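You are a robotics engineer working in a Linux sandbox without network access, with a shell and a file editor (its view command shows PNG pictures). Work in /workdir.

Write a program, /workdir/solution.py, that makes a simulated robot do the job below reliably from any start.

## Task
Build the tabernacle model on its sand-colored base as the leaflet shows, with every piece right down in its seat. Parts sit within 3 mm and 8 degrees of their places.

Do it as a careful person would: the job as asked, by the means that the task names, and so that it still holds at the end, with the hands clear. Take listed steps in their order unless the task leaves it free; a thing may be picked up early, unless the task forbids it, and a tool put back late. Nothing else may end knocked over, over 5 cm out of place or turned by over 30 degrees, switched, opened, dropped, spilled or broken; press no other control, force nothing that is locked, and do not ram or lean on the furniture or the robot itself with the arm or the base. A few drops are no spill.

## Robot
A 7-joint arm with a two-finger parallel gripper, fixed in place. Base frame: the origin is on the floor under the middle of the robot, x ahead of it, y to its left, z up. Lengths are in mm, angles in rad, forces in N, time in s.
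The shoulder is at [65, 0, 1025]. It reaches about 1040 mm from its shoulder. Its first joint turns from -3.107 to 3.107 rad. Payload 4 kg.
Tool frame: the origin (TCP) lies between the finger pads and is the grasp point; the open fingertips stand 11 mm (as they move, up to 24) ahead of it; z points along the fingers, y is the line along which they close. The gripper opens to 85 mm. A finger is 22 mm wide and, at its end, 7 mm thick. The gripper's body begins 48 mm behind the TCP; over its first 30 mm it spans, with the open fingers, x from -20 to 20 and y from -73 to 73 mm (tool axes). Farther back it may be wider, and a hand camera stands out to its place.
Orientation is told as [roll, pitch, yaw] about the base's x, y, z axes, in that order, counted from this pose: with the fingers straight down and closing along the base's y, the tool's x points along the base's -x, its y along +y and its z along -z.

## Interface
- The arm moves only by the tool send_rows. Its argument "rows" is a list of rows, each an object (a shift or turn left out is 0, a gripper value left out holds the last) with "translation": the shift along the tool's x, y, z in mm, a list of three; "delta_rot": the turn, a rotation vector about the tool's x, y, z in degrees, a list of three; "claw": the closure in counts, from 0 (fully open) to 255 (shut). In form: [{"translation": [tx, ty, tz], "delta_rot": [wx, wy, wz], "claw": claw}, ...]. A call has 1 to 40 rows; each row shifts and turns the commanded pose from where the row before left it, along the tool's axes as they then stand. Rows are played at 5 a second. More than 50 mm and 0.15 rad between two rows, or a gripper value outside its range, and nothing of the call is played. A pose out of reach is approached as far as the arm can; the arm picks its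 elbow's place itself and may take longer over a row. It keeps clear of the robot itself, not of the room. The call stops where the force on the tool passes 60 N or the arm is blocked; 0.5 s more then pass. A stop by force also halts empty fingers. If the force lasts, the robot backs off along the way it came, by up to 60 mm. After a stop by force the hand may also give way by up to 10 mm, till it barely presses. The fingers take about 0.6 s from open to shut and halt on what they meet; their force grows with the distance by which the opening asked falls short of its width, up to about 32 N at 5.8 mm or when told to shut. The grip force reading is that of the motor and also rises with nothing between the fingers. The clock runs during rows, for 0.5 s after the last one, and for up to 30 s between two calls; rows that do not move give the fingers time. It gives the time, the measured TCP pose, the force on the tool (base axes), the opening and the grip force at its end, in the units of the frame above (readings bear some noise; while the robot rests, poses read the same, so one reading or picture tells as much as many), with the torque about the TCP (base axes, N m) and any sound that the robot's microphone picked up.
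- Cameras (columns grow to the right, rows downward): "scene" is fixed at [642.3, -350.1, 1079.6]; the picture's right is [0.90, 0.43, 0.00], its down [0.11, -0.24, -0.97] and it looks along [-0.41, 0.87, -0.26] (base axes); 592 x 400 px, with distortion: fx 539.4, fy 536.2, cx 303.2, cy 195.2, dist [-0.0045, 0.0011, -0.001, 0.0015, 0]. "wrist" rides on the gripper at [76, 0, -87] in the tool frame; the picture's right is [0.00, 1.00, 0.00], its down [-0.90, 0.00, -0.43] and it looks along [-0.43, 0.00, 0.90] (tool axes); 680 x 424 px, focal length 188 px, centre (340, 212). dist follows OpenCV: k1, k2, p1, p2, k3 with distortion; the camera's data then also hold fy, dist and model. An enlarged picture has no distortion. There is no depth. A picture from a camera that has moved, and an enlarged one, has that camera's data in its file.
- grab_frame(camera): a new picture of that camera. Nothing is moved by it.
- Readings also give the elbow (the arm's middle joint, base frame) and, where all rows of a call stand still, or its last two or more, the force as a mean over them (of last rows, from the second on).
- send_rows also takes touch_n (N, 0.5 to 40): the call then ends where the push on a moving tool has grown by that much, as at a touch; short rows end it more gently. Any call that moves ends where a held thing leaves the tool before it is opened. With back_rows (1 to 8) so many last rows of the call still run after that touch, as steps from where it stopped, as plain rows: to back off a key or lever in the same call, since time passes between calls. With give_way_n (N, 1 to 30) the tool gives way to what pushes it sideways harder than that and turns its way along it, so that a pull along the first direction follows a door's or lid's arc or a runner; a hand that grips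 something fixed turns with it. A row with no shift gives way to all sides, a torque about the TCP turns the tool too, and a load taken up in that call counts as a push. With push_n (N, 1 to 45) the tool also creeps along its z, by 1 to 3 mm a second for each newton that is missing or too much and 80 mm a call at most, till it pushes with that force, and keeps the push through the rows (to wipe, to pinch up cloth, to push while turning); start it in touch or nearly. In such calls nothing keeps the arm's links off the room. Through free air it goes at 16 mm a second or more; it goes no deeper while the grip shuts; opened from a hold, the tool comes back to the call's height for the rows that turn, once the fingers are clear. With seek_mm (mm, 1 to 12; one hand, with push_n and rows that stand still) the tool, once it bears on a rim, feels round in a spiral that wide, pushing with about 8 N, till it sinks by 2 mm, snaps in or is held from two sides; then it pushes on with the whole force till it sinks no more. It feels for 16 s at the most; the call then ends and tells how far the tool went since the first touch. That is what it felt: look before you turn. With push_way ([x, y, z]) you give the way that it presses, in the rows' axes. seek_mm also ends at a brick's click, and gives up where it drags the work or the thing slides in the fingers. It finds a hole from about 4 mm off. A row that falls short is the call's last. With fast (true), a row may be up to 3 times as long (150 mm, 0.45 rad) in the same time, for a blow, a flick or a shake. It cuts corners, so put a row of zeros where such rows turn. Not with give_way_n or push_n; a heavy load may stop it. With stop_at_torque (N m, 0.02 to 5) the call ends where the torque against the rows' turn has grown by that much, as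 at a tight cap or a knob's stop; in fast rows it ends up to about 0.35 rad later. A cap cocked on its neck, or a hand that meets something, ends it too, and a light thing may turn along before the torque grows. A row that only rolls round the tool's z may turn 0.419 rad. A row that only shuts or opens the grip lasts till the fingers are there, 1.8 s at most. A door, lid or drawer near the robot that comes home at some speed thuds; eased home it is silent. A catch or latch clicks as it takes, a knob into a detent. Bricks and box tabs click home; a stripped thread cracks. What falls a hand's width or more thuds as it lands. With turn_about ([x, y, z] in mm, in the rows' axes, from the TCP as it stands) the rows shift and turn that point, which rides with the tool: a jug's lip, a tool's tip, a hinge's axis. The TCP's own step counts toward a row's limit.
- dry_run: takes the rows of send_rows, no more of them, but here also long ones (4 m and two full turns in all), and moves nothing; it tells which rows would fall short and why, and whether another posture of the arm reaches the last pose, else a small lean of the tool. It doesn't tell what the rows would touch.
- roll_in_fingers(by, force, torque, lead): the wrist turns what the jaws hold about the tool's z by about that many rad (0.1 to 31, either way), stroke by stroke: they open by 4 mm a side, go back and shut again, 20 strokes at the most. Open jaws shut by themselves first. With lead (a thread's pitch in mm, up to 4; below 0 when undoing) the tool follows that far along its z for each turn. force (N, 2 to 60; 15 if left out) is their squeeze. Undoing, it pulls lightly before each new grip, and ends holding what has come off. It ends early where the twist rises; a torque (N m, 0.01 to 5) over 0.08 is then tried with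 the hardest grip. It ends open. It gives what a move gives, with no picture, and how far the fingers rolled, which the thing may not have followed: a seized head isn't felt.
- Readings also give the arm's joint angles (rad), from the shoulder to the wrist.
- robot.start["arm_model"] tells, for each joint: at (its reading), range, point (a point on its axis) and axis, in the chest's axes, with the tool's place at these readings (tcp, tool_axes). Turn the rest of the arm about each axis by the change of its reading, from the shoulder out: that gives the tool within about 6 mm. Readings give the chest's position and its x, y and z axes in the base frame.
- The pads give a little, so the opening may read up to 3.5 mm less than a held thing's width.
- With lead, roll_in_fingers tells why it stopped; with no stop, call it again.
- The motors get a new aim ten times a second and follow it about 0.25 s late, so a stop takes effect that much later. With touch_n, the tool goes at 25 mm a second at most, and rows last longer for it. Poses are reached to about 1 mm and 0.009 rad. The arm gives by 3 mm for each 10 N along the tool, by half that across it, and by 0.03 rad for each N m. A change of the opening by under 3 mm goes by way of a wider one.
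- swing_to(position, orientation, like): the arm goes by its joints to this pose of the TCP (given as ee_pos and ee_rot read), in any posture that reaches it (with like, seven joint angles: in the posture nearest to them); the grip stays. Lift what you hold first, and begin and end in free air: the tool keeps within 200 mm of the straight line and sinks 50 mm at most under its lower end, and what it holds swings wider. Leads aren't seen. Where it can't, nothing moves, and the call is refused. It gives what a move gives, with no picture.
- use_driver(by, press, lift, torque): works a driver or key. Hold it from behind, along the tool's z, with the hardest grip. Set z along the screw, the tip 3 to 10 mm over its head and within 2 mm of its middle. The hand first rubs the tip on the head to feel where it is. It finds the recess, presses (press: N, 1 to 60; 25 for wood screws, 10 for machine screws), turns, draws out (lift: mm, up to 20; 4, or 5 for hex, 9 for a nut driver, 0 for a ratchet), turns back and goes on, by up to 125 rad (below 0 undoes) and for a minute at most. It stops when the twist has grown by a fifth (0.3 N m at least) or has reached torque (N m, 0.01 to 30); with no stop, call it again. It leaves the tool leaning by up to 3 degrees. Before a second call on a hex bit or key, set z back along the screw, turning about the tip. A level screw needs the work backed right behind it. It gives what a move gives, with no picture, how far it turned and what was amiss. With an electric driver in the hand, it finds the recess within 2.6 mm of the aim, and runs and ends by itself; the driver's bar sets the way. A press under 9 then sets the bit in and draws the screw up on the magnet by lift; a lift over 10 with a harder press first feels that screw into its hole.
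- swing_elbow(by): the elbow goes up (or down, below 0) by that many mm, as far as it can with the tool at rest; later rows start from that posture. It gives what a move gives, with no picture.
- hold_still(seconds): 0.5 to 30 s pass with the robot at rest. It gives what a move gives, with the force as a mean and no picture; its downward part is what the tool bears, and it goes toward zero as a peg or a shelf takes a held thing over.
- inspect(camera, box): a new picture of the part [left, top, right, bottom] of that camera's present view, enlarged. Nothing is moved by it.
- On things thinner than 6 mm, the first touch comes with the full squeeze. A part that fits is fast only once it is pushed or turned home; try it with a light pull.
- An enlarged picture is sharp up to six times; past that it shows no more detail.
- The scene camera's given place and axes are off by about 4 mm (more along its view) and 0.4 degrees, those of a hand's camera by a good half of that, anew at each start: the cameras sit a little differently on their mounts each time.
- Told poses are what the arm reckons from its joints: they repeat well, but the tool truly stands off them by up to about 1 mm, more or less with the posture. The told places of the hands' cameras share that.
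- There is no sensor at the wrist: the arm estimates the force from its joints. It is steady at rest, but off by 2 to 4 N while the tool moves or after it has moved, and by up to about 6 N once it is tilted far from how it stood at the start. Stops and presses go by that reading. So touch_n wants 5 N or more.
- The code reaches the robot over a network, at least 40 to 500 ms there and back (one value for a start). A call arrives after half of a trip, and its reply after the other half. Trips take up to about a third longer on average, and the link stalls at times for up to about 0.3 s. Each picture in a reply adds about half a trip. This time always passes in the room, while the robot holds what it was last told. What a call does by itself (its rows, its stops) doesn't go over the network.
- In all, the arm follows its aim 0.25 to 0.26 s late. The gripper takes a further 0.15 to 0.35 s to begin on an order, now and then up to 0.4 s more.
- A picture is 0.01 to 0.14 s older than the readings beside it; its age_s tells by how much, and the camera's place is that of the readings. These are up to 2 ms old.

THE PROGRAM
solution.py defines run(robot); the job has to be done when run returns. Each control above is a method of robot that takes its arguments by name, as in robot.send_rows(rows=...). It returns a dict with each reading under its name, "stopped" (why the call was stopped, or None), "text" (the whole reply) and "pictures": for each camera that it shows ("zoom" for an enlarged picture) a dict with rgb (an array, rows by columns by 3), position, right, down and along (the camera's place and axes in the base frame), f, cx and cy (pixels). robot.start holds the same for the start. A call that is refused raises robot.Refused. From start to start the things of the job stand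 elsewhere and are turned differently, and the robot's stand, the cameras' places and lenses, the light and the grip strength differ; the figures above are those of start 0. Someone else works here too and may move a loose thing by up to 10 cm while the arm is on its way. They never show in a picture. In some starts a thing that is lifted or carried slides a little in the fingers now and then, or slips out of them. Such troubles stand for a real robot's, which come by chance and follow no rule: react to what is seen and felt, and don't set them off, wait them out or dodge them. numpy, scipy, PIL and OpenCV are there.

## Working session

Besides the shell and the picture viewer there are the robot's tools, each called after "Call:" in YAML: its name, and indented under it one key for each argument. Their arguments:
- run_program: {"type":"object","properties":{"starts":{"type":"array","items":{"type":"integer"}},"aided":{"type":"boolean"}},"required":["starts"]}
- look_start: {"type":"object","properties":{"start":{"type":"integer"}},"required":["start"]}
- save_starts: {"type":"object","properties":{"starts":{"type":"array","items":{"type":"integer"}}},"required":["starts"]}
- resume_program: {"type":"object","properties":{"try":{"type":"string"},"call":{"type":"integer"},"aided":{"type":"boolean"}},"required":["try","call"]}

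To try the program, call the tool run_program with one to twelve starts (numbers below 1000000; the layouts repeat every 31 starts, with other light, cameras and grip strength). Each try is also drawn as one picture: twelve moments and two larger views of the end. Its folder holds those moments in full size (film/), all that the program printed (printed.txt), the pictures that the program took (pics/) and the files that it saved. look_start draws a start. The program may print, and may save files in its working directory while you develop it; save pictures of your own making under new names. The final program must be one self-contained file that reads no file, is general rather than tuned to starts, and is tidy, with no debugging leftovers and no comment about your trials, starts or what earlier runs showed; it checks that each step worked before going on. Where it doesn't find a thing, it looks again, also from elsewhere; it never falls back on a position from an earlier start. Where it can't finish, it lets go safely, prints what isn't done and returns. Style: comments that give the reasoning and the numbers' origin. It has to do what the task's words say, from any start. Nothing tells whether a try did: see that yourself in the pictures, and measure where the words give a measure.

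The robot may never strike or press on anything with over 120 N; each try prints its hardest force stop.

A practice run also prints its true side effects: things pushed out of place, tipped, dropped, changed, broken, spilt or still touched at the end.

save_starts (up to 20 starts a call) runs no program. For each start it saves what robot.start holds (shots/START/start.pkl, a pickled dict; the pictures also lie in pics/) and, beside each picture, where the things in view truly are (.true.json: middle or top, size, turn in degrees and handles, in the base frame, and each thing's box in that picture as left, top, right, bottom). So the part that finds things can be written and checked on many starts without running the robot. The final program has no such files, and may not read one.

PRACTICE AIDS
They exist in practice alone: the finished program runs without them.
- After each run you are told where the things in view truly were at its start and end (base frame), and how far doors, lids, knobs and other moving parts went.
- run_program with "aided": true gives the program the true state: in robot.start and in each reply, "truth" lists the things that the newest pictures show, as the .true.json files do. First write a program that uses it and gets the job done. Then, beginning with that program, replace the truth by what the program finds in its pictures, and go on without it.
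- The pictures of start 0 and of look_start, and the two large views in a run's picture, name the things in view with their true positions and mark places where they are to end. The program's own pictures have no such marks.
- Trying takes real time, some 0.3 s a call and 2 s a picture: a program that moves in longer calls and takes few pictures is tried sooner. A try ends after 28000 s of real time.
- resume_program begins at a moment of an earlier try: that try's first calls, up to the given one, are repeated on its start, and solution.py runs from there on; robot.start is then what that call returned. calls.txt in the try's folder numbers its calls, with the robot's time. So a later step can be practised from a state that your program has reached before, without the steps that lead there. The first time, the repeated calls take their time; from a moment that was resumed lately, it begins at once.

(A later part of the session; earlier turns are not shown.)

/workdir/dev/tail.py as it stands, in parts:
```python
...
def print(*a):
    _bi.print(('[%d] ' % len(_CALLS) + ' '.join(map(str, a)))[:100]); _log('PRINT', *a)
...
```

```bash
cd /workdir && cmp solution.py dev/final_v5.py && echo same && python -c "import ast;ast.parse(open('solution.py').read());print('ok')" && wc -l solution.py && grep -nE "open\(|truth|pickle|np\.load|imread|imwrite" solution.py | head
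```

```text
same
ok
2345 solution.py
```

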